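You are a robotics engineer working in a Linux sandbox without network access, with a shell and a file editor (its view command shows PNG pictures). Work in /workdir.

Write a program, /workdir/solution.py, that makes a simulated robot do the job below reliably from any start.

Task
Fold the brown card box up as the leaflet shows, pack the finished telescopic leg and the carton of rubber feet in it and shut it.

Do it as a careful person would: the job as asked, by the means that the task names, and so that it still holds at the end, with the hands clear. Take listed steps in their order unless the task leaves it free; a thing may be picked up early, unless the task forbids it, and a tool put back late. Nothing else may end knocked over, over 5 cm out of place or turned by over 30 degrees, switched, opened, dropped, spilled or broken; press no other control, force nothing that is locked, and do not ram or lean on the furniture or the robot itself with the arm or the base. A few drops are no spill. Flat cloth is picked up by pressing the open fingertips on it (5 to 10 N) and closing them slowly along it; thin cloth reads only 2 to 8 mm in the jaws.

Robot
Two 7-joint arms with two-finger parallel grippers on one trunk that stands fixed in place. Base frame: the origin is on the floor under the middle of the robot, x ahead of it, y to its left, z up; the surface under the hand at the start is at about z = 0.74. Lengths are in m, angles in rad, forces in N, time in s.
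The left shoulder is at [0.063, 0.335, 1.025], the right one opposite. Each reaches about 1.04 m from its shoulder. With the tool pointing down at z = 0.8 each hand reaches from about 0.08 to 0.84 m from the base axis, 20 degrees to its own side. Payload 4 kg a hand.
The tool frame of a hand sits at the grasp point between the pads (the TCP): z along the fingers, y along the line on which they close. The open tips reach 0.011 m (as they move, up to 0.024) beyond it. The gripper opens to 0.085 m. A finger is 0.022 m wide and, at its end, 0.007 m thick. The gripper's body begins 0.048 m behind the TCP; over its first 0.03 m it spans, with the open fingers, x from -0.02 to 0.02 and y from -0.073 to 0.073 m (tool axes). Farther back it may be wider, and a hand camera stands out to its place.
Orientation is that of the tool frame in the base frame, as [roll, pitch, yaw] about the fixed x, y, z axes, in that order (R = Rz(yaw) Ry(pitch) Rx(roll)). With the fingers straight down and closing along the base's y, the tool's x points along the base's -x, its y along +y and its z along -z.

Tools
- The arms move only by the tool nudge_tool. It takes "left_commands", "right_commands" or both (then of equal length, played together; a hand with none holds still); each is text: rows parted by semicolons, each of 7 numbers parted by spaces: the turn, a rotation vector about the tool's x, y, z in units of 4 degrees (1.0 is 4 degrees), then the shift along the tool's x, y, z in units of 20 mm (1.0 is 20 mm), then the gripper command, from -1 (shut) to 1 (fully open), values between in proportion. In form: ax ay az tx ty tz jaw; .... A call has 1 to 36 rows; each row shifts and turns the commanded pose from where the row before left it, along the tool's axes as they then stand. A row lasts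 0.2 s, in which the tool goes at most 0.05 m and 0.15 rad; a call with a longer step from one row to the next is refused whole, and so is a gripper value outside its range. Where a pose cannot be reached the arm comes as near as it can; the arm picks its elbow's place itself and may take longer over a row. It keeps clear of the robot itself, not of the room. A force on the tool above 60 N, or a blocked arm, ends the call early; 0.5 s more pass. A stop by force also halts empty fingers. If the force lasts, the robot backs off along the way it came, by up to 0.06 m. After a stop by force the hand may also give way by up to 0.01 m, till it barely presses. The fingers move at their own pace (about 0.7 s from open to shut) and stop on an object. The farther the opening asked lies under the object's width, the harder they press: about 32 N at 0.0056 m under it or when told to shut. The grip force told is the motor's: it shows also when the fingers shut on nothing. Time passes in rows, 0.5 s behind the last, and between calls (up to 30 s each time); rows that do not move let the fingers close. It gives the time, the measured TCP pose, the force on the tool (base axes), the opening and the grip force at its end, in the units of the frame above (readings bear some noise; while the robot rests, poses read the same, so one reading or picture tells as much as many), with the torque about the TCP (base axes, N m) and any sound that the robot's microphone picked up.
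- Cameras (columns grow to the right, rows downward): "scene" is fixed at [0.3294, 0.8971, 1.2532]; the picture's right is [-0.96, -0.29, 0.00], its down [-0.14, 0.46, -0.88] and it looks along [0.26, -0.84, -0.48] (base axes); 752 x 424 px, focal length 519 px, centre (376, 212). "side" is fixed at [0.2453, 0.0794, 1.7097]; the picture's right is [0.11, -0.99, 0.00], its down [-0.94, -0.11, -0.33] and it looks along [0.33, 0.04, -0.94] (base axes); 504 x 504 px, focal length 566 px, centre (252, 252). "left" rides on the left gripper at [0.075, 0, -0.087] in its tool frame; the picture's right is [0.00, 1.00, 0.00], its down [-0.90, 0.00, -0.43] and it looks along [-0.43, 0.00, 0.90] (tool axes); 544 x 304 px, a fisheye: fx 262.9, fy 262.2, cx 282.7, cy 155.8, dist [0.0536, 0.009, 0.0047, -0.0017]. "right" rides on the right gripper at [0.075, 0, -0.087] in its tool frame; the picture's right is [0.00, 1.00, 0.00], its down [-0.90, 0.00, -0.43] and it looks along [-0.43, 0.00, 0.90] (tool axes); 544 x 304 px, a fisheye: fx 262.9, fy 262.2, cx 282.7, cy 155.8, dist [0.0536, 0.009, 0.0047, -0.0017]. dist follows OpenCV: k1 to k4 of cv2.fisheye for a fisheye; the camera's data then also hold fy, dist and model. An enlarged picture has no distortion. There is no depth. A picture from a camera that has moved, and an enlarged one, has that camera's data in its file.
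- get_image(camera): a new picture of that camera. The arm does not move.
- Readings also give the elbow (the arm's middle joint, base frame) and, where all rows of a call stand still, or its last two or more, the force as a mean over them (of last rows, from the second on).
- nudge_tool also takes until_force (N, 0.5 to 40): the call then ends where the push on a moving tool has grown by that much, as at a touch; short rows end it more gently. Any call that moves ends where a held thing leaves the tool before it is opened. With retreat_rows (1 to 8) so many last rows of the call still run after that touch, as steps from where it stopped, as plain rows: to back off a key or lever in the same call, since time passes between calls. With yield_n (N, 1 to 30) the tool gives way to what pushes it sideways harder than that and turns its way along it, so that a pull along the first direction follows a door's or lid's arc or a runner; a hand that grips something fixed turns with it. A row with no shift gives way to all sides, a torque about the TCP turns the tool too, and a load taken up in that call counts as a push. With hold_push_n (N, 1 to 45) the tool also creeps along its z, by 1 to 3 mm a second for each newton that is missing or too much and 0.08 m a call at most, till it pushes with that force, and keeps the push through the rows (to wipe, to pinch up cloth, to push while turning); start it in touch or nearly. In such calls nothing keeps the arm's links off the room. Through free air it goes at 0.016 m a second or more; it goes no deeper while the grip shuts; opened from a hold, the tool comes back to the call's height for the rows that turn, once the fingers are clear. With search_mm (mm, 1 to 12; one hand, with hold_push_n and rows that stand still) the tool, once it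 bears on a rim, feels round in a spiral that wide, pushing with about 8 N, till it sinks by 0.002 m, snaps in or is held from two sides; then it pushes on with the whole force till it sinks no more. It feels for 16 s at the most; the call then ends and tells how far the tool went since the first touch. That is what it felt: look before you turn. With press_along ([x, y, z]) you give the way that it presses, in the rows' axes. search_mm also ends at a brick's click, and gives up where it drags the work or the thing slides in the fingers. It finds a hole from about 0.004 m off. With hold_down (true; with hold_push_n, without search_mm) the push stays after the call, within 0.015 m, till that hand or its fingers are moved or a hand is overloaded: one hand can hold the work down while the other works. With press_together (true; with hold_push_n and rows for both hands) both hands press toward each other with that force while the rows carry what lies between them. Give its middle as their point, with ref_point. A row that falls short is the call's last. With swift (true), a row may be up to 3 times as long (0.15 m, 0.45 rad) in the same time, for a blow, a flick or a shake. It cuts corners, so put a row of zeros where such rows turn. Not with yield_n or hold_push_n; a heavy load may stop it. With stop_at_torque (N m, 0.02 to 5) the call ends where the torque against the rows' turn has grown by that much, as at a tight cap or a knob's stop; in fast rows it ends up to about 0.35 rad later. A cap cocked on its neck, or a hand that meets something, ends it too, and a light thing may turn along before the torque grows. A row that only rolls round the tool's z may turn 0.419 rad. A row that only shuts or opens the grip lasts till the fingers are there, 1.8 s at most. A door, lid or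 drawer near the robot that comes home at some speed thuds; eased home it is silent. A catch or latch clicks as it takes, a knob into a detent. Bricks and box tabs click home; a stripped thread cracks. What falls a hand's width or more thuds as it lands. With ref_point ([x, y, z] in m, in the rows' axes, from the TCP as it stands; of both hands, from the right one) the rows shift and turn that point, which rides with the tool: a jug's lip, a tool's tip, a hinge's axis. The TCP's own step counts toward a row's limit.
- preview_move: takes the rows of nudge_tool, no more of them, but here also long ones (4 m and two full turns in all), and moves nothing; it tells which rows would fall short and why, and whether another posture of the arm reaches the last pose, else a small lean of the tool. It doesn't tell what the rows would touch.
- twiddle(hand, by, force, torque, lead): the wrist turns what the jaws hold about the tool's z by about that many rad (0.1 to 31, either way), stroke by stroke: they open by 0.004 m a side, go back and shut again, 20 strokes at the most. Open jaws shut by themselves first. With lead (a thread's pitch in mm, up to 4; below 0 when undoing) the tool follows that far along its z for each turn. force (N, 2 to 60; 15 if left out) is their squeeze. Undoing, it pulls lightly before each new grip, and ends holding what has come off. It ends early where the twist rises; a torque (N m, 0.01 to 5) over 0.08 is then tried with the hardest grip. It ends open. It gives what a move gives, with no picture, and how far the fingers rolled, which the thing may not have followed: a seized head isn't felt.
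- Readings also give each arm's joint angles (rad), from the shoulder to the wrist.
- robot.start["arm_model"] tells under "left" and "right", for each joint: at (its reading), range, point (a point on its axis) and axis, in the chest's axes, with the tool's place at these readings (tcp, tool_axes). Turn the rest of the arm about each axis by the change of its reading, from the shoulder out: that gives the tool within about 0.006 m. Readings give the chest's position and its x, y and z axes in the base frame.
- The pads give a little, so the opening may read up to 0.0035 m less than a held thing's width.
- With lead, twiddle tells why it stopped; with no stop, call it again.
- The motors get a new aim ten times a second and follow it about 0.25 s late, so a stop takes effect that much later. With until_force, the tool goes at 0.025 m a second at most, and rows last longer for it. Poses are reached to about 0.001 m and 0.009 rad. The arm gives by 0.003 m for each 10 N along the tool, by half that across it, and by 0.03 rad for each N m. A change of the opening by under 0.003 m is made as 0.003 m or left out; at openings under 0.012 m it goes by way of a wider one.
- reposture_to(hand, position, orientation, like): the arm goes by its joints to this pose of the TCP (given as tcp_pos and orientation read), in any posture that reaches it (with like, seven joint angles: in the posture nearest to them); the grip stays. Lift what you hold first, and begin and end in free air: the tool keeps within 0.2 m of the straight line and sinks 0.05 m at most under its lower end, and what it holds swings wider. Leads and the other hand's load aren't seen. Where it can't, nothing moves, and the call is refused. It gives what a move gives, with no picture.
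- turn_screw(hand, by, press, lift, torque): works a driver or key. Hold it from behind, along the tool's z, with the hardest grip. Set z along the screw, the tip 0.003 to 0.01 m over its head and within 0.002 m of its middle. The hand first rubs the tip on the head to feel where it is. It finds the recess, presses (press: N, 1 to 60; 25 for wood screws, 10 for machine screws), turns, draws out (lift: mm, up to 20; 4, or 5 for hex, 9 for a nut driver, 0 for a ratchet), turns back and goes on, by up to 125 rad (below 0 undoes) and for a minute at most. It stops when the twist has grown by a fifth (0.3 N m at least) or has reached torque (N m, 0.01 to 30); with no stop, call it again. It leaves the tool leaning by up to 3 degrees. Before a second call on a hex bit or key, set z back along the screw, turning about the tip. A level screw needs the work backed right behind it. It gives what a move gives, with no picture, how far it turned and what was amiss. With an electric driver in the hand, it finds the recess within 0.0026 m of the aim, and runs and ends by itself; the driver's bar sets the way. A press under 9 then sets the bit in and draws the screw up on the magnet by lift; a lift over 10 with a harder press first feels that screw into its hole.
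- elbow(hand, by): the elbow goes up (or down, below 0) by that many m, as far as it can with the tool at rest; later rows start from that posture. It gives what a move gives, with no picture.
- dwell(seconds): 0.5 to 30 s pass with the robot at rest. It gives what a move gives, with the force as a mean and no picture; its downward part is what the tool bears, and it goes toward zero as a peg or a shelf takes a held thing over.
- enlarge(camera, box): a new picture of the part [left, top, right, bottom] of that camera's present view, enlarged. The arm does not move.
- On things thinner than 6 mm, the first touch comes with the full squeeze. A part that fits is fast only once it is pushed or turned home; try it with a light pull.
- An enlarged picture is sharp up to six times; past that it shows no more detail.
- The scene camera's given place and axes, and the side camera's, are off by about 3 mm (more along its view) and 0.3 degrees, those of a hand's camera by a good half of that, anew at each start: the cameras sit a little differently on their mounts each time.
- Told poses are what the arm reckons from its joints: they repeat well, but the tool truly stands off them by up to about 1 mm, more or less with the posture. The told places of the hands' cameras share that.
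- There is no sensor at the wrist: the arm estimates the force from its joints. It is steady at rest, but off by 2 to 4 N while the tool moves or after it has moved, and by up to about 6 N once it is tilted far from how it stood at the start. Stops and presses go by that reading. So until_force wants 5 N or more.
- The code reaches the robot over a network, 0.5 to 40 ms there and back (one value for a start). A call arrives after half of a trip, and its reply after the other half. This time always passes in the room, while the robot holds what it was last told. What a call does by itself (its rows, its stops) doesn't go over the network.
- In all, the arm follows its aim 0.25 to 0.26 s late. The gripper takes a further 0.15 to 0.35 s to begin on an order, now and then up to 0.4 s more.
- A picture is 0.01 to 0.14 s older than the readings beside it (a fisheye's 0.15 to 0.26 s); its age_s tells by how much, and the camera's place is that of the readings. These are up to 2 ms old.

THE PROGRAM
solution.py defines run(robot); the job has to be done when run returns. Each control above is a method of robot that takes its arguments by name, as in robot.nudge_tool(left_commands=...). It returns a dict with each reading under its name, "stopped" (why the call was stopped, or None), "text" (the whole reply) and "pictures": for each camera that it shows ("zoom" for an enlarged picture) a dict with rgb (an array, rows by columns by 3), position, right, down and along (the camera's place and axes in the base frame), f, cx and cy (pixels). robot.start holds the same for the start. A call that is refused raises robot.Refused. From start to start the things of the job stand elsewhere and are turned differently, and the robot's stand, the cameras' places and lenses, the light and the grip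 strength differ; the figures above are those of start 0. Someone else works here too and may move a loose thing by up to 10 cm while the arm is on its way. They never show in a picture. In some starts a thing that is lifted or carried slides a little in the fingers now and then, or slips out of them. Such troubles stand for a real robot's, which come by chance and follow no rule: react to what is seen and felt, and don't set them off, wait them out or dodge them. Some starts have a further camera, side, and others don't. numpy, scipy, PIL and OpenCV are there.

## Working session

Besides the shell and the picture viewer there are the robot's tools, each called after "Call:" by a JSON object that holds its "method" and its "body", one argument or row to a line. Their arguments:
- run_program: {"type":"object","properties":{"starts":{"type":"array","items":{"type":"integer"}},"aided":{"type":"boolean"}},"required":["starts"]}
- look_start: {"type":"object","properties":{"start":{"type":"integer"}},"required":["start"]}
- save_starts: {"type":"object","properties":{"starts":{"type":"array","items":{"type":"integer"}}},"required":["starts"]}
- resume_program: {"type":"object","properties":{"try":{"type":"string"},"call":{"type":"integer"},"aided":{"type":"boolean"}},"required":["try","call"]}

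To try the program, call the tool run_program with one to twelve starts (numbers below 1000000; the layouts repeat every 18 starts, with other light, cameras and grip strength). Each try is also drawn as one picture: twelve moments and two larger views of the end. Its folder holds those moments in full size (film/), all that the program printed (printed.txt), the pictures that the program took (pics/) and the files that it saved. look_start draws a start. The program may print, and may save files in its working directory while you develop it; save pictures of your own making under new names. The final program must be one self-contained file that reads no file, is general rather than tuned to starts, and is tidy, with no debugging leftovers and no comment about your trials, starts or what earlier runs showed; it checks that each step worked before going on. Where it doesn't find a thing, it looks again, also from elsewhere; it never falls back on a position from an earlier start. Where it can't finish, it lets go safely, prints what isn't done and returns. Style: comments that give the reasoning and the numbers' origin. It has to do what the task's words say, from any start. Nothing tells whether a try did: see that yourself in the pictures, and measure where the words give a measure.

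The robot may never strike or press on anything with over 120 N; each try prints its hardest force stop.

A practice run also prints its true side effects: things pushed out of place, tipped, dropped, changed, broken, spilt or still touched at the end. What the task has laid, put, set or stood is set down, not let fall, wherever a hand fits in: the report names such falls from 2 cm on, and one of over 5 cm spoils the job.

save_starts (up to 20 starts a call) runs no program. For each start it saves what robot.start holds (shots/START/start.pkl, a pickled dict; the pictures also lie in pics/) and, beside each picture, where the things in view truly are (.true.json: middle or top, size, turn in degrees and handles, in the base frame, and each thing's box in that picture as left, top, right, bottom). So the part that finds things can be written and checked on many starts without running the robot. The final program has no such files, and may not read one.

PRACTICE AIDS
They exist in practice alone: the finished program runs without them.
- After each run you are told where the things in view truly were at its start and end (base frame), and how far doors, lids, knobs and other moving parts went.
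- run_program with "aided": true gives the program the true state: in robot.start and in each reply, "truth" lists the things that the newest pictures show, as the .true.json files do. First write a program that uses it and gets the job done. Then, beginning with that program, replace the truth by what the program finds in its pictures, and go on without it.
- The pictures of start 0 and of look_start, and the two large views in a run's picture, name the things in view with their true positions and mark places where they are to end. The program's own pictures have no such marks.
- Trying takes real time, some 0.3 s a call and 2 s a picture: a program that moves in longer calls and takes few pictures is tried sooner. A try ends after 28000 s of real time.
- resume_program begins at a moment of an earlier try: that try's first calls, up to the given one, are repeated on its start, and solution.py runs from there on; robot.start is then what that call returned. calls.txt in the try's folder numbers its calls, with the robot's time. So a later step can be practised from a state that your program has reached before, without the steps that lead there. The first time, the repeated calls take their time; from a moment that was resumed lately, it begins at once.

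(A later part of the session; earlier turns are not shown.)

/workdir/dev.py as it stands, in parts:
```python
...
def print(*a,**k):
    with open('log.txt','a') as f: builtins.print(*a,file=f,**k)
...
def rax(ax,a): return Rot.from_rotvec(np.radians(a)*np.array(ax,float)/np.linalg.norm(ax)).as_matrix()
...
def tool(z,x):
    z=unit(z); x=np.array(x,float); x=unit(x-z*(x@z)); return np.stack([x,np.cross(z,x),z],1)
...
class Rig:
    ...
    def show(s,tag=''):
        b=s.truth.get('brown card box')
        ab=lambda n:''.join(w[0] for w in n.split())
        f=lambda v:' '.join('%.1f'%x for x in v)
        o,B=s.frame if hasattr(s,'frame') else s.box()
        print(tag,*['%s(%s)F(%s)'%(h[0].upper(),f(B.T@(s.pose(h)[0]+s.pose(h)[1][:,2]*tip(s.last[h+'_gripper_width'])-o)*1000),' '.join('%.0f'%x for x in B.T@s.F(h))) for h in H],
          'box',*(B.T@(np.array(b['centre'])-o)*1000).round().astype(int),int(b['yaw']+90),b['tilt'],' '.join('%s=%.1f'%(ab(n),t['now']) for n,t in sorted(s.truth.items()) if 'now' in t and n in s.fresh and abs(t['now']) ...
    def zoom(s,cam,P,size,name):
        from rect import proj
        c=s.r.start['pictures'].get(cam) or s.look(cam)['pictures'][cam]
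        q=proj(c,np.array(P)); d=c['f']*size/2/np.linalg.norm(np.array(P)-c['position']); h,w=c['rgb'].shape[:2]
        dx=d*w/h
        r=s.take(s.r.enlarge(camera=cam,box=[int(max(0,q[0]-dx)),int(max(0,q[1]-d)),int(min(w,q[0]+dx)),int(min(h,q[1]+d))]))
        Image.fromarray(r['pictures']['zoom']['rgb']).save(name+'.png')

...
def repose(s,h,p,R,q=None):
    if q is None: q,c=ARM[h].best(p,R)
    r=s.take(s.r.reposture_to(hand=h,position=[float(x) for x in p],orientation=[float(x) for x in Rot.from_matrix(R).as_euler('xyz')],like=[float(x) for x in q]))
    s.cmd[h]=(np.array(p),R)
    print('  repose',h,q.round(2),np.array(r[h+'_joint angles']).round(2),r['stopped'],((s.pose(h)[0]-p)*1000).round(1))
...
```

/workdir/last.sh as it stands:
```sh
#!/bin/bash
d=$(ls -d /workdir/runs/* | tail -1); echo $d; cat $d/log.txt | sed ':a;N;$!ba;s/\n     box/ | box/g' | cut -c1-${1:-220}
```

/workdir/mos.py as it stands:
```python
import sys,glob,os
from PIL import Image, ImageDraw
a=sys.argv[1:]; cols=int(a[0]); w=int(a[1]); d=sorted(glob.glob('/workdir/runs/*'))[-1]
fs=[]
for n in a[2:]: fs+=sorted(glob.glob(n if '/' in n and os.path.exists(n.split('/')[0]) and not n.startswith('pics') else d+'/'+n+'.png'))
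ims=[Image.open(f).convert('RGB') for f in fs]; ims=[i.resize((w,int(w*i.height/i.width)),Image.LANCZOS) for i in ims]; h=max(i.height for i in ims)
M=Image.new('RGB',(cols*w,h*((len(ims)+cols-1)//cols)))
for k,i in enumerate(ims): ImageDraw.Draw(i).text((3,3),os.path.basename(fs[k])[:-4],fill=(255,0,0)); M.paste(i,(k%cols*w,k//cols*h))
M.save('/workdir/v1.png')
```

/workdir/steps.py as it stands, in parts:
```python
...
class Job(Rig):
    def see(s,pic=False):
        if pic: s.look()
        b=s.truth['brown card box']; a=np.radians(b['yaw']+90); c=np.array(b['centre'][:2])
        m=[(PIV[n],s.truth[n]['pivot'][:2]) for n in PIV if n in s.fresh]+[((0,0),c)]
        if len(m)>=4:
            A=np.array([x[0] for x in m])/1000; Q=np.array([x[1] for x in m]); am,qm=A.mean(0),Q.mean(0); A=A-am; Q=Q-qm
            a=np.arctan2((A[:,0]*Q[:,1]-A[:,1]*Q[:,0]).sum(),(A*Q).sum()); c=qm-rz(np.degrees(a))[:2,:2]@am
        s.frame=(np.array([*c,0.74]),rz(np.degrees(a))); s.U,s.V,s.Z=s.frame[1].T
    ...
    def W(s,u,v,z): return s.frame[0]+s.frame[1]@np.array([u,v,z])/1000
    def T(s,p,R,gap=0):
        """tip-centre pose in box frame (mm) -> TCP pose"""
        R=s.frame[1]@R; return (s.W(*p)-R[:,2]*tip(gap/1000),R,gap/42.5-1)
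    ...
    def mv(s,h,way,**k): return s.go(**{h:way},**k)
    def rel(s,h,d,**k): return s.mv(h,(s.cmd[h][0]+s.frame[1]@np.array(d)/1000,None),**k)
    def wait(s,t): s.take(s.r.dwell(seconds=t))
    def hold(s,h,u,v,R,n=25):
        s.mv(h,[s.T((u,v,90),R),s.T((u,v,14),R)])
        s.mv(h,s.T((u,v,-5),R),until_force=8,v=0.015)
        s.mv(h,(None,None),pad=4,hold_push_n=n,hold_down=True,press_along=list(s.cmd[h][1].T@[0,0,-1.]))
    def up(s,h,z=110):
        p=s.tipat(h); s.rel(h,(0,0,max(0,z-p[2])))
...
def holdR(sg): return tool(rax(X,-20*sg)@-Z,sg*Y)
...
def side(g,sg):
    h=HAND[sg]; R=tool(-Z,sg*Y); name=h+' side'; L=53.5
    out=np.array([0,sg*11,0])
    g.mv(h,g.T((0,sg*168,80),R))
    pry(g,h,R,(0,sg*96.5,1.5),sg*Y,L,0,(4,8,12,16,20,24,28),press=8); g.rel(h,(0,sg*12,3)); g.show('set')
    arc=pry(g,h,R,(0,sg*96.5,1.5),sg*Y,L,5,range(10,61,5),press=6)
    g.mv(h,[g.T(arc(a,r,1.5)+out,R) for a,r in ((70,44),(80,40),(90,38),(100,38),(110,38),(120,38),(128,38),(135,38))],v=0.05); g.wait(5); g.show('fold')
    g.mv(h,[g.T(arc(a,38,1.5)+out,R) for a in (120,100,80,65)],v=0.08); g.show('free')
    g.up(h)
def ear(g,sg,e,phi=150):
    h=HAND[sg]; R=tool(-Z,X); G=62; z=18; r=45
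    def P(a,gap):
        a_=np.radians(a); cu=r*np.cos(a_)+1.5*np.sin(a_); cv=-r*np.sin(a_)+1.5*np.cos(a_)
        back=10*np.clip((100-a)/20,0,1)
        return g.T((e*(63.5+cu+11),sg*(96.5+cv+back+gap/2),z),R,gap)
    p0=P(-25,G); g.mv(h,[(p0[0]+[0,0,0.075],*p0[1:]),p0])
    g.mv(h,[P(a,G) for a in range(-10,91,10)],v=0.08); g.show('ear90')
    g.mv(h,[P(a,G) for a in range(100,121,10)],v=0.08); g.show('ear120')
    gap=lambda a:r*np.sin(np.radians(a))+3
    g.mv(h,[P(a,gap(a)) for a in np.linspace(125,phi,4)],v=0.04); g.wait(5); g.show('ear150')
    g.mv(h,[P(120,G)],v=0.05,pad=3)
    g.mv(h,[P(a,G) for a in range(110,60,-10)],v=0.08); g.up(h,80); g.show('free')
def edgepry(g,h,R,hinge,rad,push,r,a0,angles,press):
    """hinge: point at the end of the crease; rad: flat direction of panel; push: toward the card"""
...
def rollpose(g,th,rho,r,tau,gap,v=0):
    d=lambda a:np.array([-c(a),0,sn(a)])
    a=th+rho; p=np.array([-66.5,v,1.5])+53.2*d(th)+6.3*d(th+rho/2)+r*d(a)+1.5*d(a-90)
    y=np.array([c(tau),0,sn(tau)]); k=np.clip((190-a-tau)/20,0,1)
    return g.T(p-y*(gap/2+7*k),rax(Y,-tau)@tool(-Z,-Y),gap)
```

```bash
cd /workdir; ./last.sh | grep -v STOP 
```

```text
/workdir/runs/024_start8
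at L(-0.7 82.2 29.8)F(2 2 2) R(-0.1 -45.1 5.8)F(-7 -5 24) box 0 0 1 9 0 ls=133.7
free L(-0.5 126.2 38.4)F(-0 -0 -1) R(0.4 -44.7 5.8)F(-6 -5 24) box 0 0 1 9 0 ls=79.6
a140 L(0.2 77.6 30.5)F(-2 5 4) R(0.6 -44.6 5.8)F(-6 -5 24) box 0 0 1 9 0 lbe=-6.3 lfe=-6.3 ls=137.7
free L(-0.5 126.6 37.8)F(-1 -2 1) R(0.6 -44.7 6.1)F(-6 -5 24) box 0 0 1 9 0 lbe=-0.8 lfe=-0.8 ls=81.7
a145 L(0.3 76.0 28.2)F(-2 5 5) R(0.8 -44.7 6.1)F(-5 -4 24) box 0 0 1 9 0 lbe=-14.3 lfe=-14.3 ls=141.6
free L(-0.5 126.5 38.3)F(-0 -1 1) R(0.8 -44.6 6.1)F(-5 -5 24) box 0 0 1 9 0 ls=84.1
a150 L(0.4 74.1 25.5)F(1 5 7) R(1.0 -44.7 6.1)F(-6 -6 25) box 1 0 1 9 0 lbe=-25.9 lfe=-25.9 ls=145.6
free L(-0.2 126.3 38.4)F(-1 -1 -0) R(1.0 -44.6 6.1)F(-6 -6 26) box 1 0 1 9 0 lbe=-10.7 lfe=-10.7 ls=86.5
a155 L(0.3 72.1 22.6)F(-3 5 7) R(1.1 -44.6 6.1)F(-5 -6 25) box 1 0 1 9 0 lbe=-44.1 lfe=-44.2 ls=150.8
free L(-0.3 126.3 38.3)F(1 -2 0) R(1.2 -44.5 6.1)F(-6 -6 25) box 1 0 1 9 0 lbe=-20.2 lfe=-20.2 ls=89.3
a160 L(0.5 70.1 18.7)F(-1 5 5) R(1.3 -44.5 6.0)F(-5 -6 25) box 1 0 1 9 0 lbe=-65.6 lfe=-65.6 ls=157.0
free L(-1.0 126.6 38.1)F(0 0 -1) R(1.3 -44.4 6.0)F(-5 -5 25) box 1 0 1 9 0 lbe=-34.5 lfe=-34.6 ls=93.1
```

```bash
cd /workdir
python3 - <<'E'
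s=open('/workdir/steps.py').read()
s=s.replace("((70,44),(80,40),(90,38),(100,38),(110,38),(120,38),(128,38),(135,38))],v=0.05); g.wait(5)","((70,44),(80,42),(90,42),(100,42),(110,42),(120,42),(130,42),(140,42),(147,42),(154,42))],v=0.05); g.wait(6)")
s=s.replace("for a in (120,100,80,65)]","for a in (140,120,100,80,70)]")
s=s.replace("p0=P(-25,G)","p0=P(-42,G)").replace("range(-10,91,10)","range(-30,91,10)")
s+='''
def front(g):
    R=tool(-Z,-Y); h='right'
    g.mv('right',[g.T((0,-30,90),holdR(-1)),g.T((-111,-116,110),R)])
    HR=tool(rax(Y,20)@-Z,X)
    g.hold('left',-44,10,HR,40); g.see(1)
    P=edgepry(g,h,R,(-66.5,-98,0),-X,Y,47,0,(5,10,15,20,25,30),12); g.wait(2)
    g.mv(h,[P(a) for a in (20,10)],v=0.04); g.rel(h,-Y*19,v=0.04); g.show('set'); g.see()
    P=edgepry(g,h,R,(-66.5,-98,0),-X,Y,44,6,range(10,81,5),11)
    g.wait(4)
    g.mv(h,[P(a) for a in (70,60,50,45)],v=0.04); g.rel(h,-Y*19,v=0.04); g.show('set')
    g.up('left',30); g.mv('left',[g.T((42,0,30),HR),g.T((42,0,14),HR)])
    g.mv('left',g.T((42,0,-5),HR),until_force=8,v=0.015)
    g.mv('left',(None,None),pad=4,hold_push_n=30,hold_down=True,press_along=list(g.cmd['left'][1].T@[0,0,-1.]))
    g.see(1)
'''
open('/workdir/steps.py','w').write(s)
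E
cat > solution.py <<'E'
import sys; sys.path.insert(0,'/workdir')
from steps import *
def run(robot):
    g=Job(robot); g.see()
    g.repose('left',*g.T((0,168,180),tool(-Z,Y))[:2]); g.repose('right',*g.T((0,-60,180),holdR(-1))[:2])
    g.hold('right',0,-45,holdR(-1)); g.see(); side(g,1)
    g.mv('right',[g.T((0,-45,90),holdR(-1)),g.T((0,-168,90),tool(-Z,-Y))])
    g.hold('left',0,45,holdR(1)); g.see(1); side(g,-1)
    for e in (-1,1): g.see(); ear(g,-1,e)
    g.mv('left',[g.T((0,45,90),holdR(1)),g.T((0,150,100),tool(-Z,X))])
    g.hold('right',0,-30,holdR(-1))
    for e in (-1,1): g.see(); ear(g,1,e)
    front(g); g.mute=('back',)
    R=tool(-Z,-Y); h='right'
    g.mv(h,[g.T((-100,-120,130),R,45),g.T((-215,0,130),R,45),g.T((-215,0,56),R,45)]); g.show('start')
    g.mv(h,[rollpose(g,*x) for x in [(25,0,38,0,45),(40,0,38,0,45),(50,0,40,5,45),(60,0,42,10,45),(70,0,42,15,45),(80,0,42,20,45),(90,0,42,20,45)]],v=0.05)
    for th,rho,r,tau,gap in [(91,15,43,20,50),(91,30,43,20,55),(91,45,43,20,55),(91,60,43,20,55),(90,75,43,20,55),(89,85,43,20,55),(88,95,43,15,55),(88,105,42,10,52),(90,120,41,5,46),(90,135,40,0,38),(90,150,40,0,29),(90,160,40,0,23),(90,170,40,0,16),(90,180,40,0,9),(90,180,40,0,3)]:
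        r=g.mv(h,rollpose(g,th,rho,r,tau,gap),v=0.05); g.show('%d %d w%.1f G%.0f'%(th,rho,g.last['right_gripper_width']*1000,g.last['right_grasp_force']))
        if rho in (75,105,135,160) or gap==3: g.zoom('scene',g.W(-50,0,50),0.2,'a%03d'%rho)
    g.mv(h,(None,None,-0.3),pad=3); g.up(h,100); g.show('free'); g.zoom('scene',g.W(-50,0,50),0.2,'b')
E
cat > last.sh <<'E'
#!/bin/bash
d=$(ls -d /workdir/runs/* | tail -1); echo $d; cat $d/log.txt | grep -v 'STOP.*changed' | cut -c1-${1:-220}
E
```

```text
(no output)
```

Call:
{"method": "run_program", "body": {
  "starts": [8],
  "aided": true
}}

```text
start 8: the program ran to its end; ended at 263 s after 135 calls; force stops 0; side effects: spares box is still touched; picture: runs/025_start8/film.png
truly, at the start (base frame, m): brown card box middle [0.463, 0.151, 0.741], turned -81.0 degrees; finished telescopic leg middle [0.431, -0.073, 0.76], turned 3.0 degrees; brown card box inside top [0.465, 0.151, 0.743], turned -81.0 degrees; carton of rubber feet middle [0.43, -0.136, 0.76], turned 3.0 degrees; brown card box left back ear middle [0.535, 0.287, 0.741], turned to 0.0 degrees (shut 90.0, open 0.0); brown card box left side middle [0.444, 0.273, 0.741], turned to 0.0 degrees (shut 90.0, open 0.0); order board middle [0.439, -0.105, 0.752], turned -87.0 degrees; brown card box left lid wing middle [0.628, 0.289, 0.741], turned to 0.0 degrees (shut 90.0, open 0.0); brown card box left front ear middle [0.353, 0.258, 0.741], turned to -0.0 degrees (shut 90.0, open 0.0); brown card box back wall middle [0.555, 0.165, 0.741], turned to -0.0 degrees (shut 90.0, open 0.0); brown card box right side middle [0.482, 0.029, 0.741], turned to 0.0 degrees (shut 90.0, open 0.0); brown card box lid middle [0.642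, 0.179, 0.741], turned to -0.0 degrees (shut 90.0, open 0.0); brown card box right back ear middle [0.573, 0.043, 0.741], turned to 0.0 degrees (shut 90.0, open 0.0); brown card box right front ear middle [0.39, 0.015, 0.741], turned to -0.0 degrees (shut 90.0, open 0.0); brown card box front wall middle [0.371, 0.137, 0.741], turned to -0.0 degrees (shut 90.0, open 0.0); brown card box lid flap middle [0.724, 0.191, 0.741], turned to 0.0 degrees (shut 90.0, open 0.0)
truly, at the end (base frame, m): brown card box middle [0.473, 0.156, 0.741], turned -82.0 degrees; finished telescopic leg middle [0.423, -0.057, 0.761], turned 15.0 degrees; brown card box inside top [0.474, 0.156, 0.743], turned -82.0 degrees; carton of rubber feet middle [0.43, -0.136, 0.76], turned 3.0 degrees; brown card box back wall middle [0.565, 0.169, 0.741], turned to 0.2 degrees (shut 90.0, open 0.0); brown card box inner wall middle [0.397, 0.145, 0.806], turned to 35.6 degrees (shut 90.0, open 0.0); brown card box left back ear middle [0.527, 0.232, 0.769], turned to 87.3 degrees (shut 90.0, open 0.0); brown card box right back ear middle [0.546, 0.096, 0.77], turned to 87.0 degrees (shut 90.0, open 0.0); brown card box wall top middle [0.375, 0.142, 0.787], turned to 54.9 degrees (shut 90.0, open 0.0); brown card box front wall middle [0.39, 0.144, 0.763], turned to 51.9 degrees (shut 90.0, open 0.0); brown card box left side middle [0.459, 0.252, 0.768], turned to 87.2 degrees (shut 90.0, open 0.0); brown card box left front ear middle [0.398, 0.214, 0.769], turned to 85.6 degrees (shut 90.0, open 0.0); brown card box right side middle [0.486, 0.058, 0.768], turned to 86.6 degrees (shut 90.0, open 0.0); brown card box right front ear middle [0.418, 0.078, 0.77], turned to 87.2 degrees (shut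 90.0, open 0.0); brown card box lid middle [0.652, 0.181, 0.742], turned to -0.2 degrees (shut 90.0, open 0.0); brown card box left lid wing middle [0.639, 0.292, 0.742], turned to 0.0 degrees (shut 90.0, open 0.0)
truly, parts that move: brown card box left back ear turns from 90 (shut) to 0 (open) degrees: 0 at the start, -34.3 to 149.9 on the way, 87.3 at the end; brown card box left side turns from 90 (shut) to 0 (open) degrees: 0 at the start, 0 to 148.4 on the way, 87.2 at the end; brown card box left lid wing turns from 90 (shut) to 0 (open) degrees: 0 at the start, 0 to 0 on the way, 0 at the end; brown card box left front ear turns from 90 (shut) to 0 (open) degrees: -0 at the start, -34.3 to 147 on the way, 85.6 at the end; brown card box back wall turns from 90 (shut) to 0 (open) degrees: -0 at the start, -0 to 0.2 on the way, 0.2 at the end; brown card box right side turns from 90 (shut) to 0 (open) degrees: 0 at the start, 0 to 147 on the way, 86.6 at the end; brown card box lid turns from 90 (shut) to 0 (open) degrees: -0 at the start, -0.2 to -0 on the way, -0.2 at the end; brown card box right back ear turns from 90 (shut) to 0 (open) degrees: 0 at the start, -28.1 to 149.4 on the way, 87 at the end
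```

```bash
cd /workdir; ./last.sh | grep -E '^(free|set|fold|start|[0-9]|  [ST])' | sed 's/L([^)]*)F([^)]*)//'; python3 mos.py 3 550 'a???' b
```

```text
set  R(1.2 -45.1 5.9)F(-7 -6 24) box 1 0 1 9 0 ls=5.3
fold  R(1.7 -45.0 5.9)F(-6 -5 24) box 1 0 1 9 0 lbe=-34.3 lfe=-34.3 ls=148.4
free  R(1.9 -45.2 5.8)F(-6 -6 24) box 1 0 1 9 0 lbe=-15.0 lfe=-15.1 ls=86.4
set  R(-0.4 -160.0 24.3)F(1 -1 -1) box 1 1 1 9 0 lbe=-15.0 lfe=-15.0 ls=86.4 rs=4.3
fold  R(0.5 -72.6 24.9)F(-2 -7 8) box 1 1 1 9 0 lbe=-15.0 lfe=-15.0 ls=86.4 rbe=-28.1 rfe=-28.2 rs=147.0
free  R(0.3 -122.2 36.8)F(-0 0 -1) box 1 1 1 9 0 lbe=-15.0 lfe=-15.0 ls=86.4 rbe=-12.5 rfe=-12.6 rs=85.8
free  R(-91.0 -95.9 79.9)F(0 -1 -1) box 1 0 1 9 0 lbe=-15.0 lfe=-15.0 ls=86.3 rbe=-12.5 rfe=87.2 rs=84.4
free  R(91.5 -96.7 80.1)F(1 0 -1) box 0 0 1 9 0 lbe=-15.0 lfe=-15.0 ls=86.3 rbe=87.1 rfe=87.1 rs=84.3
free  R(3.1 -30.0 5.8)F(-4 -4 24) box 2 1 1 9 0 lbe=-14.9 lfe=85.6 ls=86.0 rbe=87.1 rfe=87.1 rs=84.3
free  R(1.3 -30.6 5.8)F(-4 -4 25) box 0 0 1 9 0 lbe=87.4 lfe=85.5 ls=85.3 rbe=87.1 rfe=87.1 rs=84.3
set  R(-112.5 -115.9 9.0)F(0 -0 -1) box 1 0 1 8 0 fw=8.1 lbe=87.4 lfe=85.5 ls=85.3 rbe=87.1 rfe=87.1 rs=84.3
set  R(-97.1 -116.7 26.3)F(0 1 -0) box 1 0 1 8 0 fw=37.5 lbe=87.4 lfe=85.6 ls=85.0 rbe=87.1 rfe=87.1 rs=84.2
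start  R(-216.1 -0.2 56.2)F(0 0 -0) box 0 0 1 8 0 fw=37.3 lfe=85.5 ls=85.0 rfe=87.0 rs=84.2
91 15 w50.0 G0  R(-85.0 0.1 91.2)F(-1 -0 -1) box 1 -1 1 8 0 fw=90.5 iw=6.9 lfe=90.4 ls=84.6 rfe=90.5 rs=84.2 wt=7.9
91 30 w54.7 G0  R(-76.6 0.2 87.1)F(-3 -1 2) box 1 -1 1 8 0 fw=90.6 iw=12.0 lfe=91.4 ls=84.6 rfe=91.4 rs=84.2 wt=13.9
91 45 w55.6 G0  R(-66.2 0.2 81.8)F(-2 -0 2) box 1 -1 1 8 0 fw=90.7 iw=13.5 lfe=93.4 ls=84.5 rfe=93.2 rs=84.1 wt=24.9
91 60 w55.2 G1  R(-58.6 0.3 72.1)F(-2 -1 2) box 1 -1 1 8 0 fw=90.7 iw=13.5 lfe=93.4 ls=84.5 rfe=93.5 rs=84.1 wt=41.3
90 75 w55.6 G0  R(-50.0 -0.1 63.6)F(-3 -1 2) box 1 -1 1 8 0 fw=90.9 iw=13.2 lfe=96.2 ls=84.4 rfe=96.0 rs=84.1 wt=54.5
89 85 w56.0 G0  R(-47.0 0.1 58.3)F(-2 -2 3) box 1 -1 1 8 0 fw=91.0 iw=13.2 lfe=97.5 ls=84.5 rfe=97.5 rs=84.5 wt=61.7
88 95 w56.0 G1  R(-46.7 0.2 54.5)F(-2 -2 4) box 1 -1 1 8 0 fw=91.0 iw=15.5 lfe=98.7 ls=85.0 rfe=98.7 rs=85.0 wt=67.0
88 105 w53.2 G2  R(-47.1 0.4 50.3)F(0 -1 5) box 1 -1 1 8 0 fw=90.8 iw=23.9 lfe=98.2 ls=86.0 rfe=98.2 rs=86.0 wt=69.5
90 120 w46.3 G1  R(-47.0 0.4 39.3)F(-0 0 3) box 1 -1 1 8 0 fw=90.6 iw=35.7 lfe=94.4 ls=87.9 rfe=94.4 rs=87.9 wt=77.9
90 135 w39.2 G1  R(-48.9 0.4 32.6)F(1 0 2) box 1 -1 1 8 0 fw=87.7 iw=34.9 lfe=89.6 ls=89.4 rfe=89.6 rs=89.4 wt=93.0
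90 150 w30.4 G2  R(-52.4 0.7 25.7)F(0 -1 4) box 1 -1 1 8 0 fw=88.7 iw=45.9 lfe=89.7 ls=90.0 rfe=89.9 rs=90.0 wt=97.3
  STOP row 1 (right hand): the held thing left the tool;
90 160 w23.9 G3  R(-55.2 0.3 21.3)F(0 1 -0) box 1 -1 1 8 0 fw=88.8 iw=58.6 lfe=89.5 ls=90.0 rfe=89.5 rs=90.0 wt=97.1
90 170 w21.6 G13  R(-56.4 0.3 20.3)F(4 -0 5) box 1 -1 1 8 0 fw=88.9 iw=63.7 lfe=89.6 ls=90.0 rfe=89.6 rs=90.0 wt=96.4
90 180 w21.1 G21  R(-56.6 0.3 20.3)F(7 -0 7) box 1 -1 1 8 0 fw=88.9 iw=66.0 lfe=89.6 ls=90.0 rfe=89.6 rs=90.0 wt=94.7
90 180 w21.1 G20  R(-56.6 0.3 20.3)F(2 -2 8) box 1 -1 1 8 0 fw=88.9 iw=66.3 lfe=89.6 ls=90.0 rfe=89.6 rs=90.0 wt=94.5
free  R(-60.7 -0.1 93.0)F(-1 -1 -2) box 2 -1 1 8 0 fw=51.9 iw=35.6 lfe=85.6 ls=87.3 rfe=87.2 rs=86.6 wt=54.9
```

View /workdir/v1.png

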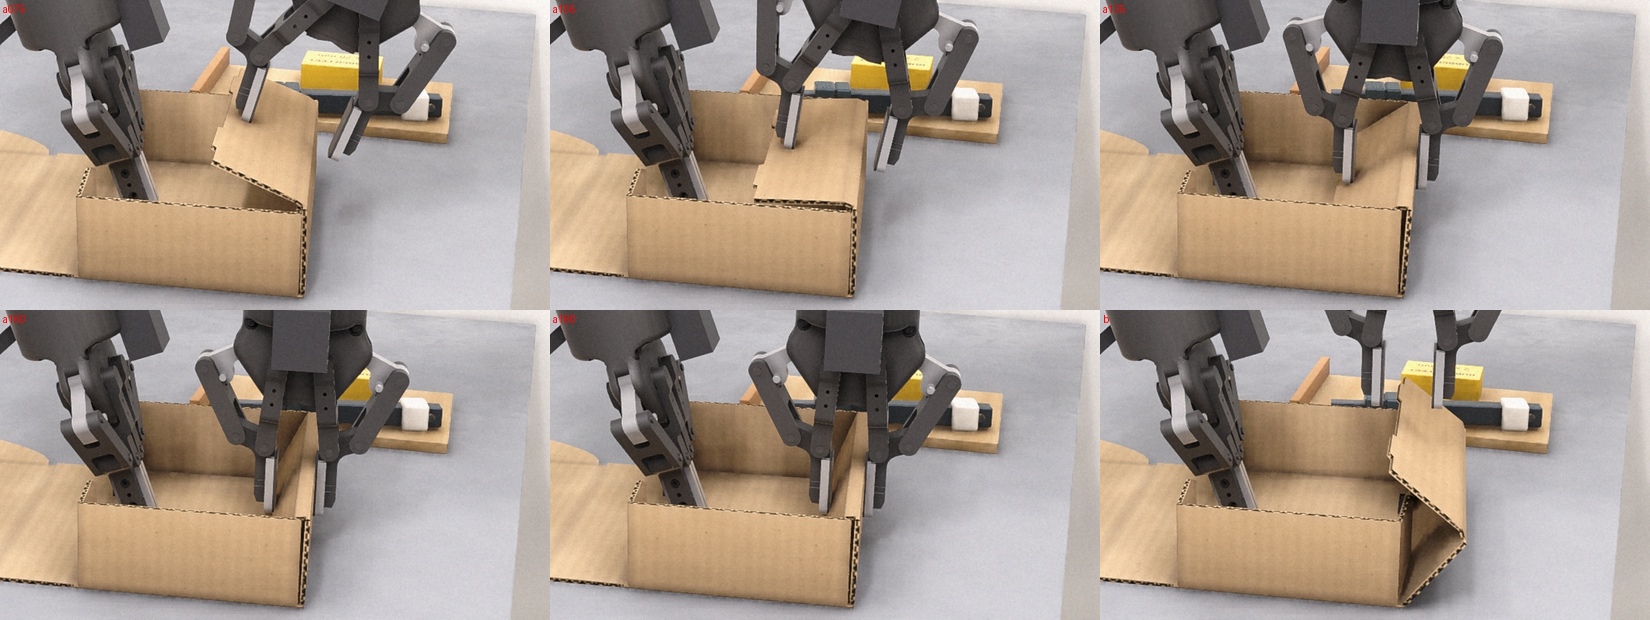

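```bash
cd /workdir
sed -n 120,135p runs/025_start8/calls.txt; cat > solution.py <<'E'
import sys; sys.path.insert(0,'/workdir')
from steps import *
def run(robot):
    g=Job(robot); g.see(1); g.mute=('back',)
    R=tool(-Z,-Y); h='right'
    def st(t): g.show('%s w%.1f G%.0f'%(t,g.last['right_gripper_width']*1000,g.last['right_grasp_force']))
    st('at')
    for u,z,gap in [(-51,17,34),(-52,13,31),(-54,10,27),(-56,9,22),(-58,9,17),(-60,9,12),(-63,9,6),(-63,9,0)]:
        r=g.mv(h,g.T((u,0,z),R,gap),v=0.05,pad=2); st('gap%d'%gap)
    g.wait(2); st('wait')
    g.zoom('scene',g.W(-50,0,50),0.2,'a')
    for dz in (2,2,2):
        g.rel(h,(0,0,dz)); st('up')
    g.mv(h,(None,None,-0.3),pad=3); g.up(h,100); g.show('free'); g.zoom('scene',g.W(-50,0,50),0.2,'b')
E
```

```text
120 249.1 s nudge_tool
121 250.3 s nudge_tool
122 250.3 s enlarge
123 251.8 s nudge_tool
124 253.0 s nudge_tool
125 253.0 s enlarge
126 254.5 s nudge_tool
127 255.7 s nudge_tool
128 255.8 s enlarge
129 257.4 s nudge_tool
130 258.6 s nudge_tool
131 259.4 s nudge_tool
132 259.4 s enlarge
133 261.8 s nudge_tool
134 262.9 s nudge_tool
135 262.9 s enlarge
```

Call:
{"method": "resume_program", "body": {
  "try": "025_start8",
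  "call": 126,
  "aided": true
}}

```text
start 8: the program ran to its end; ended at 274 s after 19 calls; force stops 0; side effects: spares box is still touched; picture: runs/026_start8/film.png
truly, at the start (base frame, m): brown card box middle [0.463, 0.151, 0.741], turned -81.0 degrees; finished telescopic leg middle [0.431, -0.073, 0.76], turned 3.0 degrees; brown card box inside top [0.465, 0.151, 0.743], turned -81.0 degrees; carton of rubber feet middle [0.43, -0.136, 0.76], turned 3.0 degrees; brown card box left back ear middle [0.535, 0.287, 0.741], turned to 0.0 degrees (shut 90.0, open 0.0); brown card box left side middle [0.444, 0.273, 0.741], turned to 0.0 degrees (shut 90.0, open 0.0); order board middle [0.439, -0.105, 0.752], turned -87.0 degrees; brown card box left lid wing middle [0.628, 0.289, 0.741], turned to 0.0 degrees (shut 90.0, open 0.0); brown card box left front ear middle [0.353, 0.258, 0.741], turned to -0.0 degrees (shut 90.0, open 0.0); brown card box back wall middle [0.555, 0.165, 0.741], turned to -0.0 degrees (shut 90.0, open 0.0); brown card box right side middle [0.482, 0.029, 0.741], turned to 0.0 degrees (shut 90.0, open 0.0); brown card box lid middle [0.642, 0.179, 0.741], turned to -0.0 degrees (shut 90.0, open 0.0); brown card box right back ear middle [0.573, 0.043, 0.741], turned to 0.0 degrees (shut 90.0, open 0.0); brown card box right front ear middle [0.39, 0.015, 0.741], turned to -0.0 degrees (shut 90.0, open 0.0); brown card box front wall middle [0.371, 0.137, 0.741], turned to -0.0 degrees (shut 90.0, open 0.0); brown card box lid flap middle [0.724, 0.191, 0.741], turned to 0.0 degrees (shut 90.0, open 0.0)
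truly, at the end (base frame, m): brown card box middle [0.473, 0.155, 0.741], turned -82.0 degrees; finished telescopic leg middle [0.423, -0.057, 0.761], turned 15.0 degrees; brown card box inside top [0.474, 0.156, 0.743], turned -82.0 degrees; carton of rubber feet middle [0.43, -0.136, 0.76], turned 3.0 degrees; brown card box back wall middle [0.565, 0.168, 0.742], turned to 0.5 degrees (shut 90.0, open 0.0); brown card box left back ear middle [0.527, 0.231, 0.768], turned to 87.3 degrees (shut 90.0, open 0.0); brown card box right back ear middle [0.546, 0.098, 0.768], turned to 87.0 degrees (shut 90.0, open 0.0); brown card box wall top middle [0.41, 0.146, 0.795], turned to 76.3 degrees (shut 90.0, open 0.0); brown card box inner wall middle [0.413, 0.147, 0.77], turned to 102.7 degrees (shut 90.0, open 0.0); brown card box front wall middle [0.406, 0.146, 0.768], turned to 89.6 degrees (shut 90.0, open 0.0); brown card box left side middle [0.459, 0.251, 0.768], turned to 89.9 degrees (shut 90.0, open 0.0); brown card box right side middle [0.486, 0.06, 0.768], turned to 89.6 degrees (shut 90.0, open 0.0); brown card box left front ear middle [0.4, 0.213, 0.768], turned to 89.6 degrees (shut 90.0, open 0.0); brown card box right front ear middle [0.419, 0.08, 0.768], turned to 89.6 degrees (shut 90.0, open 0.0); brown card box lid middle [0.652, 0.181, 0.742], turned to -0.1 degrees (shut 90.0, open 0.0); brown card box left lid wing middle [0.639, 0.292, 0.742], turned to 0.0 degrees (shut 90.0, open 0.0)
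truly, parts that move: brown card box left back ear turns from 90 (shut) to 0 (open) degrees: 0 at the start, -34.3 to 149.9 on the way, 87.3 at the end; brown card box left side turns from 90 (shut) to 0 (open) degrees: 0 at the start, 0 to 148.4 on the way, 89.9 at the end; brown card box left lid wing turns from 90 (shut) to 0 (open) degrees: 0 at the start, 0 to 0 on the way, 0 at the end; brown card box left front ear turns from 90 (shut) to 0 (open) degrees: -0 at the start, -34.3 to 147 on the way, 89.6 at the end; brown card box back wall turns from 90 (shut) to 0 (open) degrees: -0 at the start, -0 to 0.6 on the way, 0.5 at the end; brown card box right side turns from 90 (shut) to 0 (open) degrees: 0 at the start, 0 to 147 on the way, 89.6 at the end; brown card box lid turns from 90 (shut) to 0 (open) degrees: -0 at the start, -0.1 to -0 on the way, -0.1 at the end; brown card box right back ear turns from 90 (shut) to 0 (open) degrees: 0 at the start, -28.1 to 149.4 on the way, 87 at the end
```

```bash
cd /workdir; ./last.sh | sed 's/L([^)]*)F([^)]*)//'; python3 mos.py 2 650 a b
```

```text
/workdir/runs/026_start8
at w30.4 G2  R(-53.2 1.2 25.6)F(0 -1 4) box 0 0 1 8 0 fw=88.7 iw=45.9 lfe=89.7 ls=90.0 rfe=89.8 rs=90.0 wt=97.3
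gap34 w34.9 G2  R(-51.3 -0.1 15.5)F(2 1 3) box 0 0 1 8 0 fw=89.2 iw=49.7 lfe=89.6 ls=90.0 rfe=89.6 rs=90.0 wt=97.2
gap31 w31.6 G1  R(-52.5 -0.2 11.8)F(1 0 3) box 0 0 1 8 0 fw=89.2 iw=55.1 lfe=89.6 ls=90.0 rfe=89.6 rs=90.0 wt=97.3
gap27 w28.4 G2  R(-55.2 -0.5 7.5)F(3 0 2) box 0 0 1 8 0 fw=89.1 iw=62.1 lfe=89.6 ls=90.0 rfe=89.6 rs=90.0 wt=97.3
gap22 w26.5 G9  R(-54.8 -0.6 7.4)F(4 -0 2) box 0 0 1 8 0 fw=88.9 iw=63.7 lfe=89.6 ls=90.0 rfe=89.6 rs=90.0 wt=96.3
gap17 w23.2 G12  R(-56.4 -0.6 7.5)F(5 -0 2) box 0 0 1 8 0 fw=88.8 iw=75.4 lfe=89.5 ls=90.0 rfe=89.5 rs=89.9 wt=88.1
gap12 w18.8 G14  R(-58.7 -0.6 7.7)F(4 -0 3) box 0 0 1 8 0 fw=88.9 iw=91.1 lfe=89.6 ls=90.0 rfe=89.5 rs=89.7 wt=77.9
gap6 w14.4 G16  R(-60.7 -0.5 7.8)F(5 1 3) box 0 0 1 8 0 fw=89.4 iw=102.9 lfe=89.6 ls=89.9 rfe=89.6 rs=89.7 wt=71.2
gap0 w12.5 G12  R(-61.7 -0.6 8.0)F(4 0 3) box 0 0 1 8 0 fw=89.7 iw=106.4 lfe=89.6 ls=89.9 rfe=89.6 rs=89.7 wt=69.8
wait w9.2 G22  R(-63.3 -0.7 7.7)F(3 -1 2) box 0 -1 1 8 0 fw=89.9 iw=109.0 lfe=89.6 ls=89.9 rfe=89.6 rs=89.6 wt=71.1
up w9.2 G22  R(-63.3 -0.7 7.7)F(5 0 0) box 0 -1 1 8 0 fw=89.9 iw=108.8 lfe=89.6 ls=89.9 rfe=89.6 rs=89.6 wt=71.4
up w9.2 G22  R(-63.3 -0.7 7.7)F(6 1 -5) box 0 -1 1 8 0 fw=89.9 iw=108.7 lfe=89.6 ls=89.9 rfe=89.6 rs=89.6 wt=71.5
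up w9.2 G22  R(-63.3 -0.9 8.7)F(7 2 -6) box 0 -1 2 8 0 fw=89.9 iw=108.6 lfe=89.6 ls=89.9 rfe=89.6 rs=89.6 wt=71.5
free  R(-65.2 -0.2 103.4)F(-1 0 -1) box 1 -1 1 8 0 fw=89.6 iw=102.7 lfe=89.6 ls=89.9 rfe=89.6 rs=89.6 wt=76.3
```

View /workdir/v1.png

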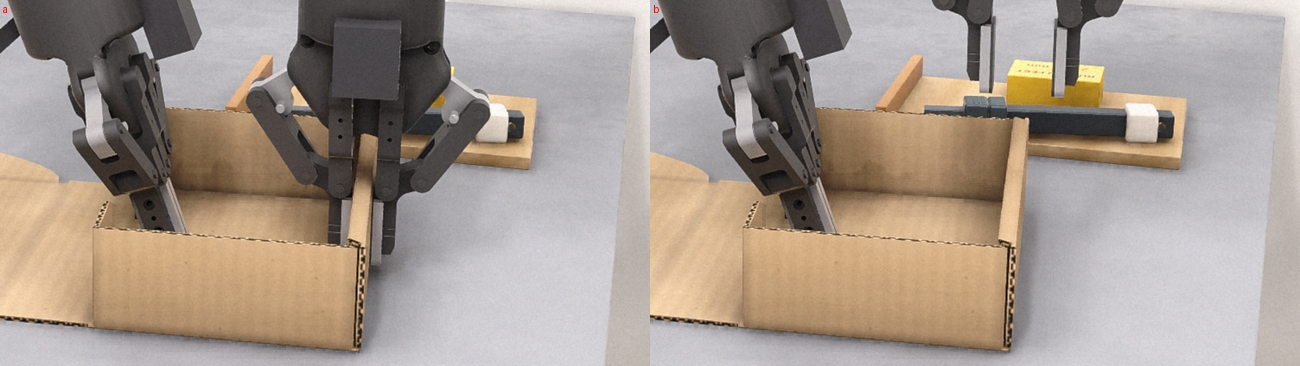

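```bash
cd /workdir
tail -1 runs/026_start8/calls.txt; cat > solution.py <<'E'
import sys; sys.path.insert(0,'/workdir')
from steps import *
def run(robot):
    g=Job(robot); g.see(1); g.mute=('ear','side')
    R=tool(-Z,-Y); h='right'
    def st(t): g.show('%s w%.1f G%.0f'%(t,g.last['right_gripper_width']*1000,g.last['right_grasp_force']))
    g.mv(h,g.T((-62,0,80),R),pad=4); g.mv(h,g.T((-62,0,62),R))
    r=g.mv(h,g.T((-62,0,50),R),until_force=6,v=0.01); st('touch')
    for i in range(4): r=g.rel(h,(0,0,-3),v=0.02); st('press')
    print(r['text'], r.keys())
    g.up(h,80); st('free')
    HR=tool(rax(Y,20)@-Z,X)
    g.up('left',100); g.hold('left',175,20,HR,30); g.see()
    g.mv(h,g.T((-63,-20,80),R,35),pad=3); g.mv(h,g.T((-63,-20,25),R,35)); g.mv(h,g.T((-63,-20,25),R,0),pad=5); st('pinch')
    H0=np.array([66.5,0,1.5])
    P=lambda a,gap=0:g.T(H0+rax(Y,a)@(np.array([-63,-20,25])-H0),rax(Y,a)@R,gap)
    for a in (5,10,15,20,25,30,35,40,45):
        g.mv(h,P(a),v=0.06); st('a%d'%a)
    g.zoom('scene',g.W(50,0,80),0.35,'a')
    g.wait(3)
    g.mv(h,[P(a) for a in (35,22)],v=0.06); g.mv(h,P(22,30),pad=4); st('open')
    g.mv(h,(g.cmd[h][0]-g.cmd[h][1][:,2]*0.06,None)); st('free')
    g.zoom('scene',g.W(50,0,80),0.35,'b')
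E
```

```text
145 274.0 s enlarge
```

Call:
{"method": "resume_program", "body": {
  "try": "026_start8",
  "call": 144,
  "aided": true
}}

```text
start 8: the program ran to its end; ended at 311 s after 31 calls; force stops 0; side effects: spares box lid is still touched; picture: runs/027_start8/film.png
truly, at the start (base frame, m): brown card box middle [0.463, 0.151, 0.741], turned -81.0 degrees; finished telescopic leg middle [0.431, -0.073, 0.76], turned 3.0 degrees; brown card box inside top [0.465, 0.151, 0.743], turned -81.0 degrees; carton of rubber feet middle [0.43, -0.136, 0.76], turned 3.0 degrees; brown card box left back ear middle [0.535, 0.287, 0.741], turned to 0.0 degrees (shut 90.0, open 0.0); brown card box left side middle [0.444, 0.273, 0.741], turned to 0.0 degrees (shut 90.0, open 0.0); order board middle [0.439, -0.105, 0.752], turned -87.0 degrees; brown card box left lid wing middle [0.628, 0.289, 0.741], turned to 0.0 degrees (shut 90.0, open 0.0); brown card box left front ear middle [0.353, 0.258, 0.741], turned to -0.0 degrees (shut 90.0, open 0.0); brown card box back wall middle [0.555, 0.165, 0.741], turned to -0.0 degrees (shut 90.0, open 0.0); brown card box right side middle [0.482, 0.029, 0.741], turned to 0.0 degrees (shut 90.0, open 0.0); brown card box lid middle [0.642, 0.179, 0.741], turned to -0.0 degrees (shut 90.0, open 0.0); brown card box right back ear middle [0.573, 0.043, 0.741], turned to 0.0 degrees (shut 90.0, open 0.0); brown card box right front ear middle [0.39, 0.015, 0.741], turned to -0.0 degrees (shut 90.0, open 0.0); brown card box front wall middle [0.371, 0.137, 0.741], turned to -0.0 degrees (shut 90.0, open 0.0); brown card box lid flap middle [0.724, 0.191, 0.741], turned to 0.0 degrees (shut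 90.0, open 0.0)
truly, at the end (base frame, m): brown card box middle [0.475, 0.156, 0.746], turned -82.0 degrees; finished telescopic leg middle [0.423, -0.057, 0.761], turned 15.0 degrees; brown card box inside top [0.476, 0.156, 0.747], turned -82.0 degrees; carton of rubber feet middle [0.43, -0.136, 0.76], turned 3.0 degrees; brown card box lid middle [0.654, 0.18, 0.741], turned to 0.0 degrees (shut 90.0, open 0.0); brown card box wall top middle [0.415, 0.147, 0.803], turned to 85.1 degrees (shut 90.0, open 0.0); brown card box inner wall middle [0.417, 0.148, 0.777], turned to 94.1 degrees (shut 90.0, open 0.0); brown card box front wall middle [0.41, 0.147, 0.776], turned to 89.5 degrees (shut 90.0, open 0.0); brown card box right front ear middle [0.423, 0.08, 0.776], turned to 89.6 degrees (shut 90.0, open 0.0); brown card box lid flap middle [0.737, 0.192, 0.741], turned to 0.1 degrees (shut 90.0, open 0.0); brown card box left lid wing middle [0.642, 0.291, 0.742], turned to 1.3 degrees (shut 90.0, open 0.0); brown card box back wall middle [0.567, 0.168, 0.741], turned to 3.5 degrees (shut 90.0, open 0.0); brown card box left front ear middle [0.404, 0.214, 0.776], turned to 89.6 degrees (shut 90.0, open 0.0); brown card box left back ear middle [0.531, 0.231, 0.768], turned to 86.9 degrees (shut 90.0, open 0.0); brown card box right side middle [0.489, 0.06, 0.772], turned to 89.5 degrees (shut 90.0, open 0.0); brown card box right lid wing middle [0.672, 0.07, 0.742], turned to 1.1 degrees (shut 90.0, open 0.0)
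truly, parts that move: brown card box left back ear turns from 90 (shut) to 0 (open) degrees: 0 at the start, 0 to 87.3 on the way, 86.9 at the end; brown card box left side turns from 90 (shut) to 0 (open) degrees: 0 at the start, 0 to 90 on the way, 89.8 at the end; brown card box left lid wing turns from 90 (shut) to 0 (open) degrees: 0 at the start, 0 to 1.3 on the way, 1.3 at the end; brown card box left front ear turns from 90 (shut) to 0 (open) degrees: -0 at the start, -0 to 90 on the way, 89.6 at the end; brown card box back wall turns from 90 (shut) to 0 (open) degrees: -0 at the start, -0.4 to 20.6 on the way, 3.5 at the end; brown card box right side turns from 90 (shut) to 0 (open) degrees: 0 at the start, 0 to 90 on the way, 89.5 at the end; brown card box lid turns from 90 (shut) to 0 (open) degrees: -0 at the start, -0.1 to 4.3 on the way, 0 at the end; brown card box right back ear turns from 90 (shut) to 0 (open) degrees: 0 at the start, 0 to 87 on the way, 87 at the end
```

```bash
cd /workdir; ./last.sh ; python3 mos.py 2 650 a b
```

```text
/workdir/runs/027_start8
  TEXT heard: click, click
touch w0.0 G17 L(40.8 -0.1 6.1)F(-5 3 30) R(-61.9 0.3 56.8)F(1 0 1) box 0 0 1 8 0 fw=89.5 iw=98.6 wt=80.6
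press w0.0 G16 L(40.8 -0.1 6.1)F(-4 3 30) R(-62.0 0.3 56.6)F(1 -0 4) box 0 0 1 8 0 fw=89.6 iw=98.6 wt=80.6
press w0.0 G13 L(40.8 -0.2 6.1)F(-4 3 29) R(-61.5 0.3 56.4)F(-1 -2 9) box 0 0 1 8 0 fw=90.0 iw=98.4 wt=80.7
press w0.0 G12 L(40.9 -0.2 6.1)F(-4 3 29) R(-60.5 0.4 56.1)F(-2 -3 14) box 0 0 1 8 0 fw=90.5 iw=97.9 wt=81.3
press w0.0 G12 L(40.9 -0.2 6.1)F(-4 3 29) R(-60.4 0.5 55.7)F(-2 -4 18) box 0 0 1 8 0 fw=90.5 iw=94.3 wt=84.9
clock: 280.9
left_tcp_pos: [0.5211, 0.1622, 0.7687]
left_orientation: [3.137, 0.344, 0.143]
left_contact_force: [-4.7, 2.7, 29.0]
left_still pressing with: 30
left_torque: [-0.1, -0.06, 0.23]
left_gripper_width: 0.0
left_grasp_force: 11.8
left_joint angles: [0.148, 0.983, -0.216, 1.307, 0.033, 1.175, -0.459]
left_elbow: [0.406, 0.2839, 1.259]
right_tcp_pos: [0.4128, 0.1473, 0.8197]
right_orientation: [3.141, 0.002, -1.43]
right_contact_force: [-1.5, -4.3, 17.6]
right_torque: [-0.23, 0.06, 0.13]
right_gripper_width: 0.0
right_grasp_force: 11.8
right_joint angles: [1.026, 0.885, 0.192, 1.239, -0.175, 1.033, -2.244]
right_elbow: [0.2339, -0.0539, 1.2911]
right joints allow a turn about the tool's z of: [1.222, -6.109]
chest position: [-0.0007, -0.0004, 1.0248]
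chest axes: [[1.0, 0.0, 0.0009], [0.0, 1.0, 0.0003], [-0.0009, -0.0003, 1.0]] dict_keys(['stopped', 'text', 'clock', 'left_tcp_pos', 'left_orientation', 'left_contact_force', 'left_still pressing with', 'left_torque', 'l
free w0.0 G16 L(40.9 -0.2 6.1)F(-4 3 30) R(-61.6 0.0 68.7)F(1 -0 -1) box 0 0 1 8 0 fw=89.5 iw=94.0 wt=85.2
pinch w9.7 G21 L(173.3 22.3 6.1)F(-10 4 29) R(-63.1 -20.5 25.0)F(0 -0 -0) box 1 0 2 8 0 fw=89.6 iw=95.0 llw=1.3 wt=85.5
a5 w9.7 G22 L(173.3 22.3 5.8)F(-9 4 29) R(-60.4 -20.5 36.2)F(-1 -2 -2) box 1 0 8 8 5 bw=3.3 fw=89.9 iw=95.0 llw=1.3 l=1.2 wt=85.5
a10 w9.7 G22 L(173.5 22.3 5.8)F(-9 3 29) R(-57.4 -20.5 46.7)F(-1 -2 -0) box 2 0 14 8 9 bw=6.0 fw=90.3 iw=95.0 llw=1.3 l=2.7 wt=85.5
a15 w9.7 G22 L(173.5 22.3 5.8)F(-9 4 29) R(-53.3 -20.2 57.8)F(0 -3 -1) box 3 -1 20 8 14 bw=10.0 fw=90.4 iw=95.0 llw=1.3 l=3.6 wt=85.5
a20 w9.7 G22 L(173.6 22.3 5.8)F(-9 4 29) R(-47.9 -20.4 69.0)F(-3 -4 0) box 5 0 27 8 19 bw=14.4 fw=90.4 iw=95.0 llw=1.3 l=4.2 wt=85.5
a25 w9.7 G22 L(173.6 22.1 5.8)F(-9 4 29) R(-42.1 -20.1 78.8)F(-3 -3 2) box 7 0 32 8 23 bw=19.1 fw=90.5 iw=95.0 llw=1.3 l=4.3 wt=85.5
  TEXT right hand out of reach, approached as far as the arm can: row 1 (row 1: the arm would meet the other arm; short by 0.006 m and 0.035 rad)
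a30 w9.7 G22 L(173.6 22.1 5.8)F(-9 3 29) R(-41.8 -20.1 78.8)F(-2 -2 2) box 7 0 32 8 24 bw=19.6 fw=90.4 iw=95.0 llw=1.3 l=4.0 wt=85.4
  TEXT right hand out of reach, approached as far as the arm can: row 1 (row 1: the arm would meet the other arm; short by 0.006 m and 0.052 rad)
a35 w9.7 G22 L(173.6 22.1 5.8)F(-9 3 29) R(-41.7 -20.1 78.9)F(-2 -2 2) box 7 0 32 8 24 bw=19.8 fw=90.5 iw=95.0 llw=1.3 l=3.9 wt=85.5
  TEXT right hand out of reach, approached as far as the arm can: row 1 (row 1: the arm would meet the other arm; short by 0.006 m and 0.052 rad)
a40 w9.7 G22 L(173.7 22.1 5.8)F(-8 3 29) R(-41.7 -20.1 78.5)F(-2 -2 2) box 7 0 31 8 24 bw=20.1 fw=90.5 iw=95.0 llw=1.3 l=3.6 wt=85.5
  TEXT right hand out of reach, approached as far as the arm can: row 1 (row 1: the arm would meet the other arm; short by 0.006 m and 0.052 rad)
a45 w9.7 G22 L(173.7 22.1 5.8)F(-9 3 29) R(-41.7 -20.1 78.3)F(-2 -1 1) box 7 0 31 8 24 bw=20.3 fw=90.4 iw=95.0 llw=1.3 l=3.4 wt=85.5
open w29.5 G0 L(174.2 22.0 5.8)F(-9 1 28) R(-61.7 -19.8 29.6)F(0 -1 0) box 2 1 6 8 4 bw=3.5 fw=89.5 iw=94.1 llw=1.3 wt=85.1
free w29.5 G0 L(174.3 22.0 5.8)F(-8 1 29) R(-60.6 -20.1 88.7)F(0 -0 -1) box 2 1 6 8 4 bw=3.5 fw=89.5 iw=94.1 llw=1.3 rlw=1.1 wt=85.1
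```

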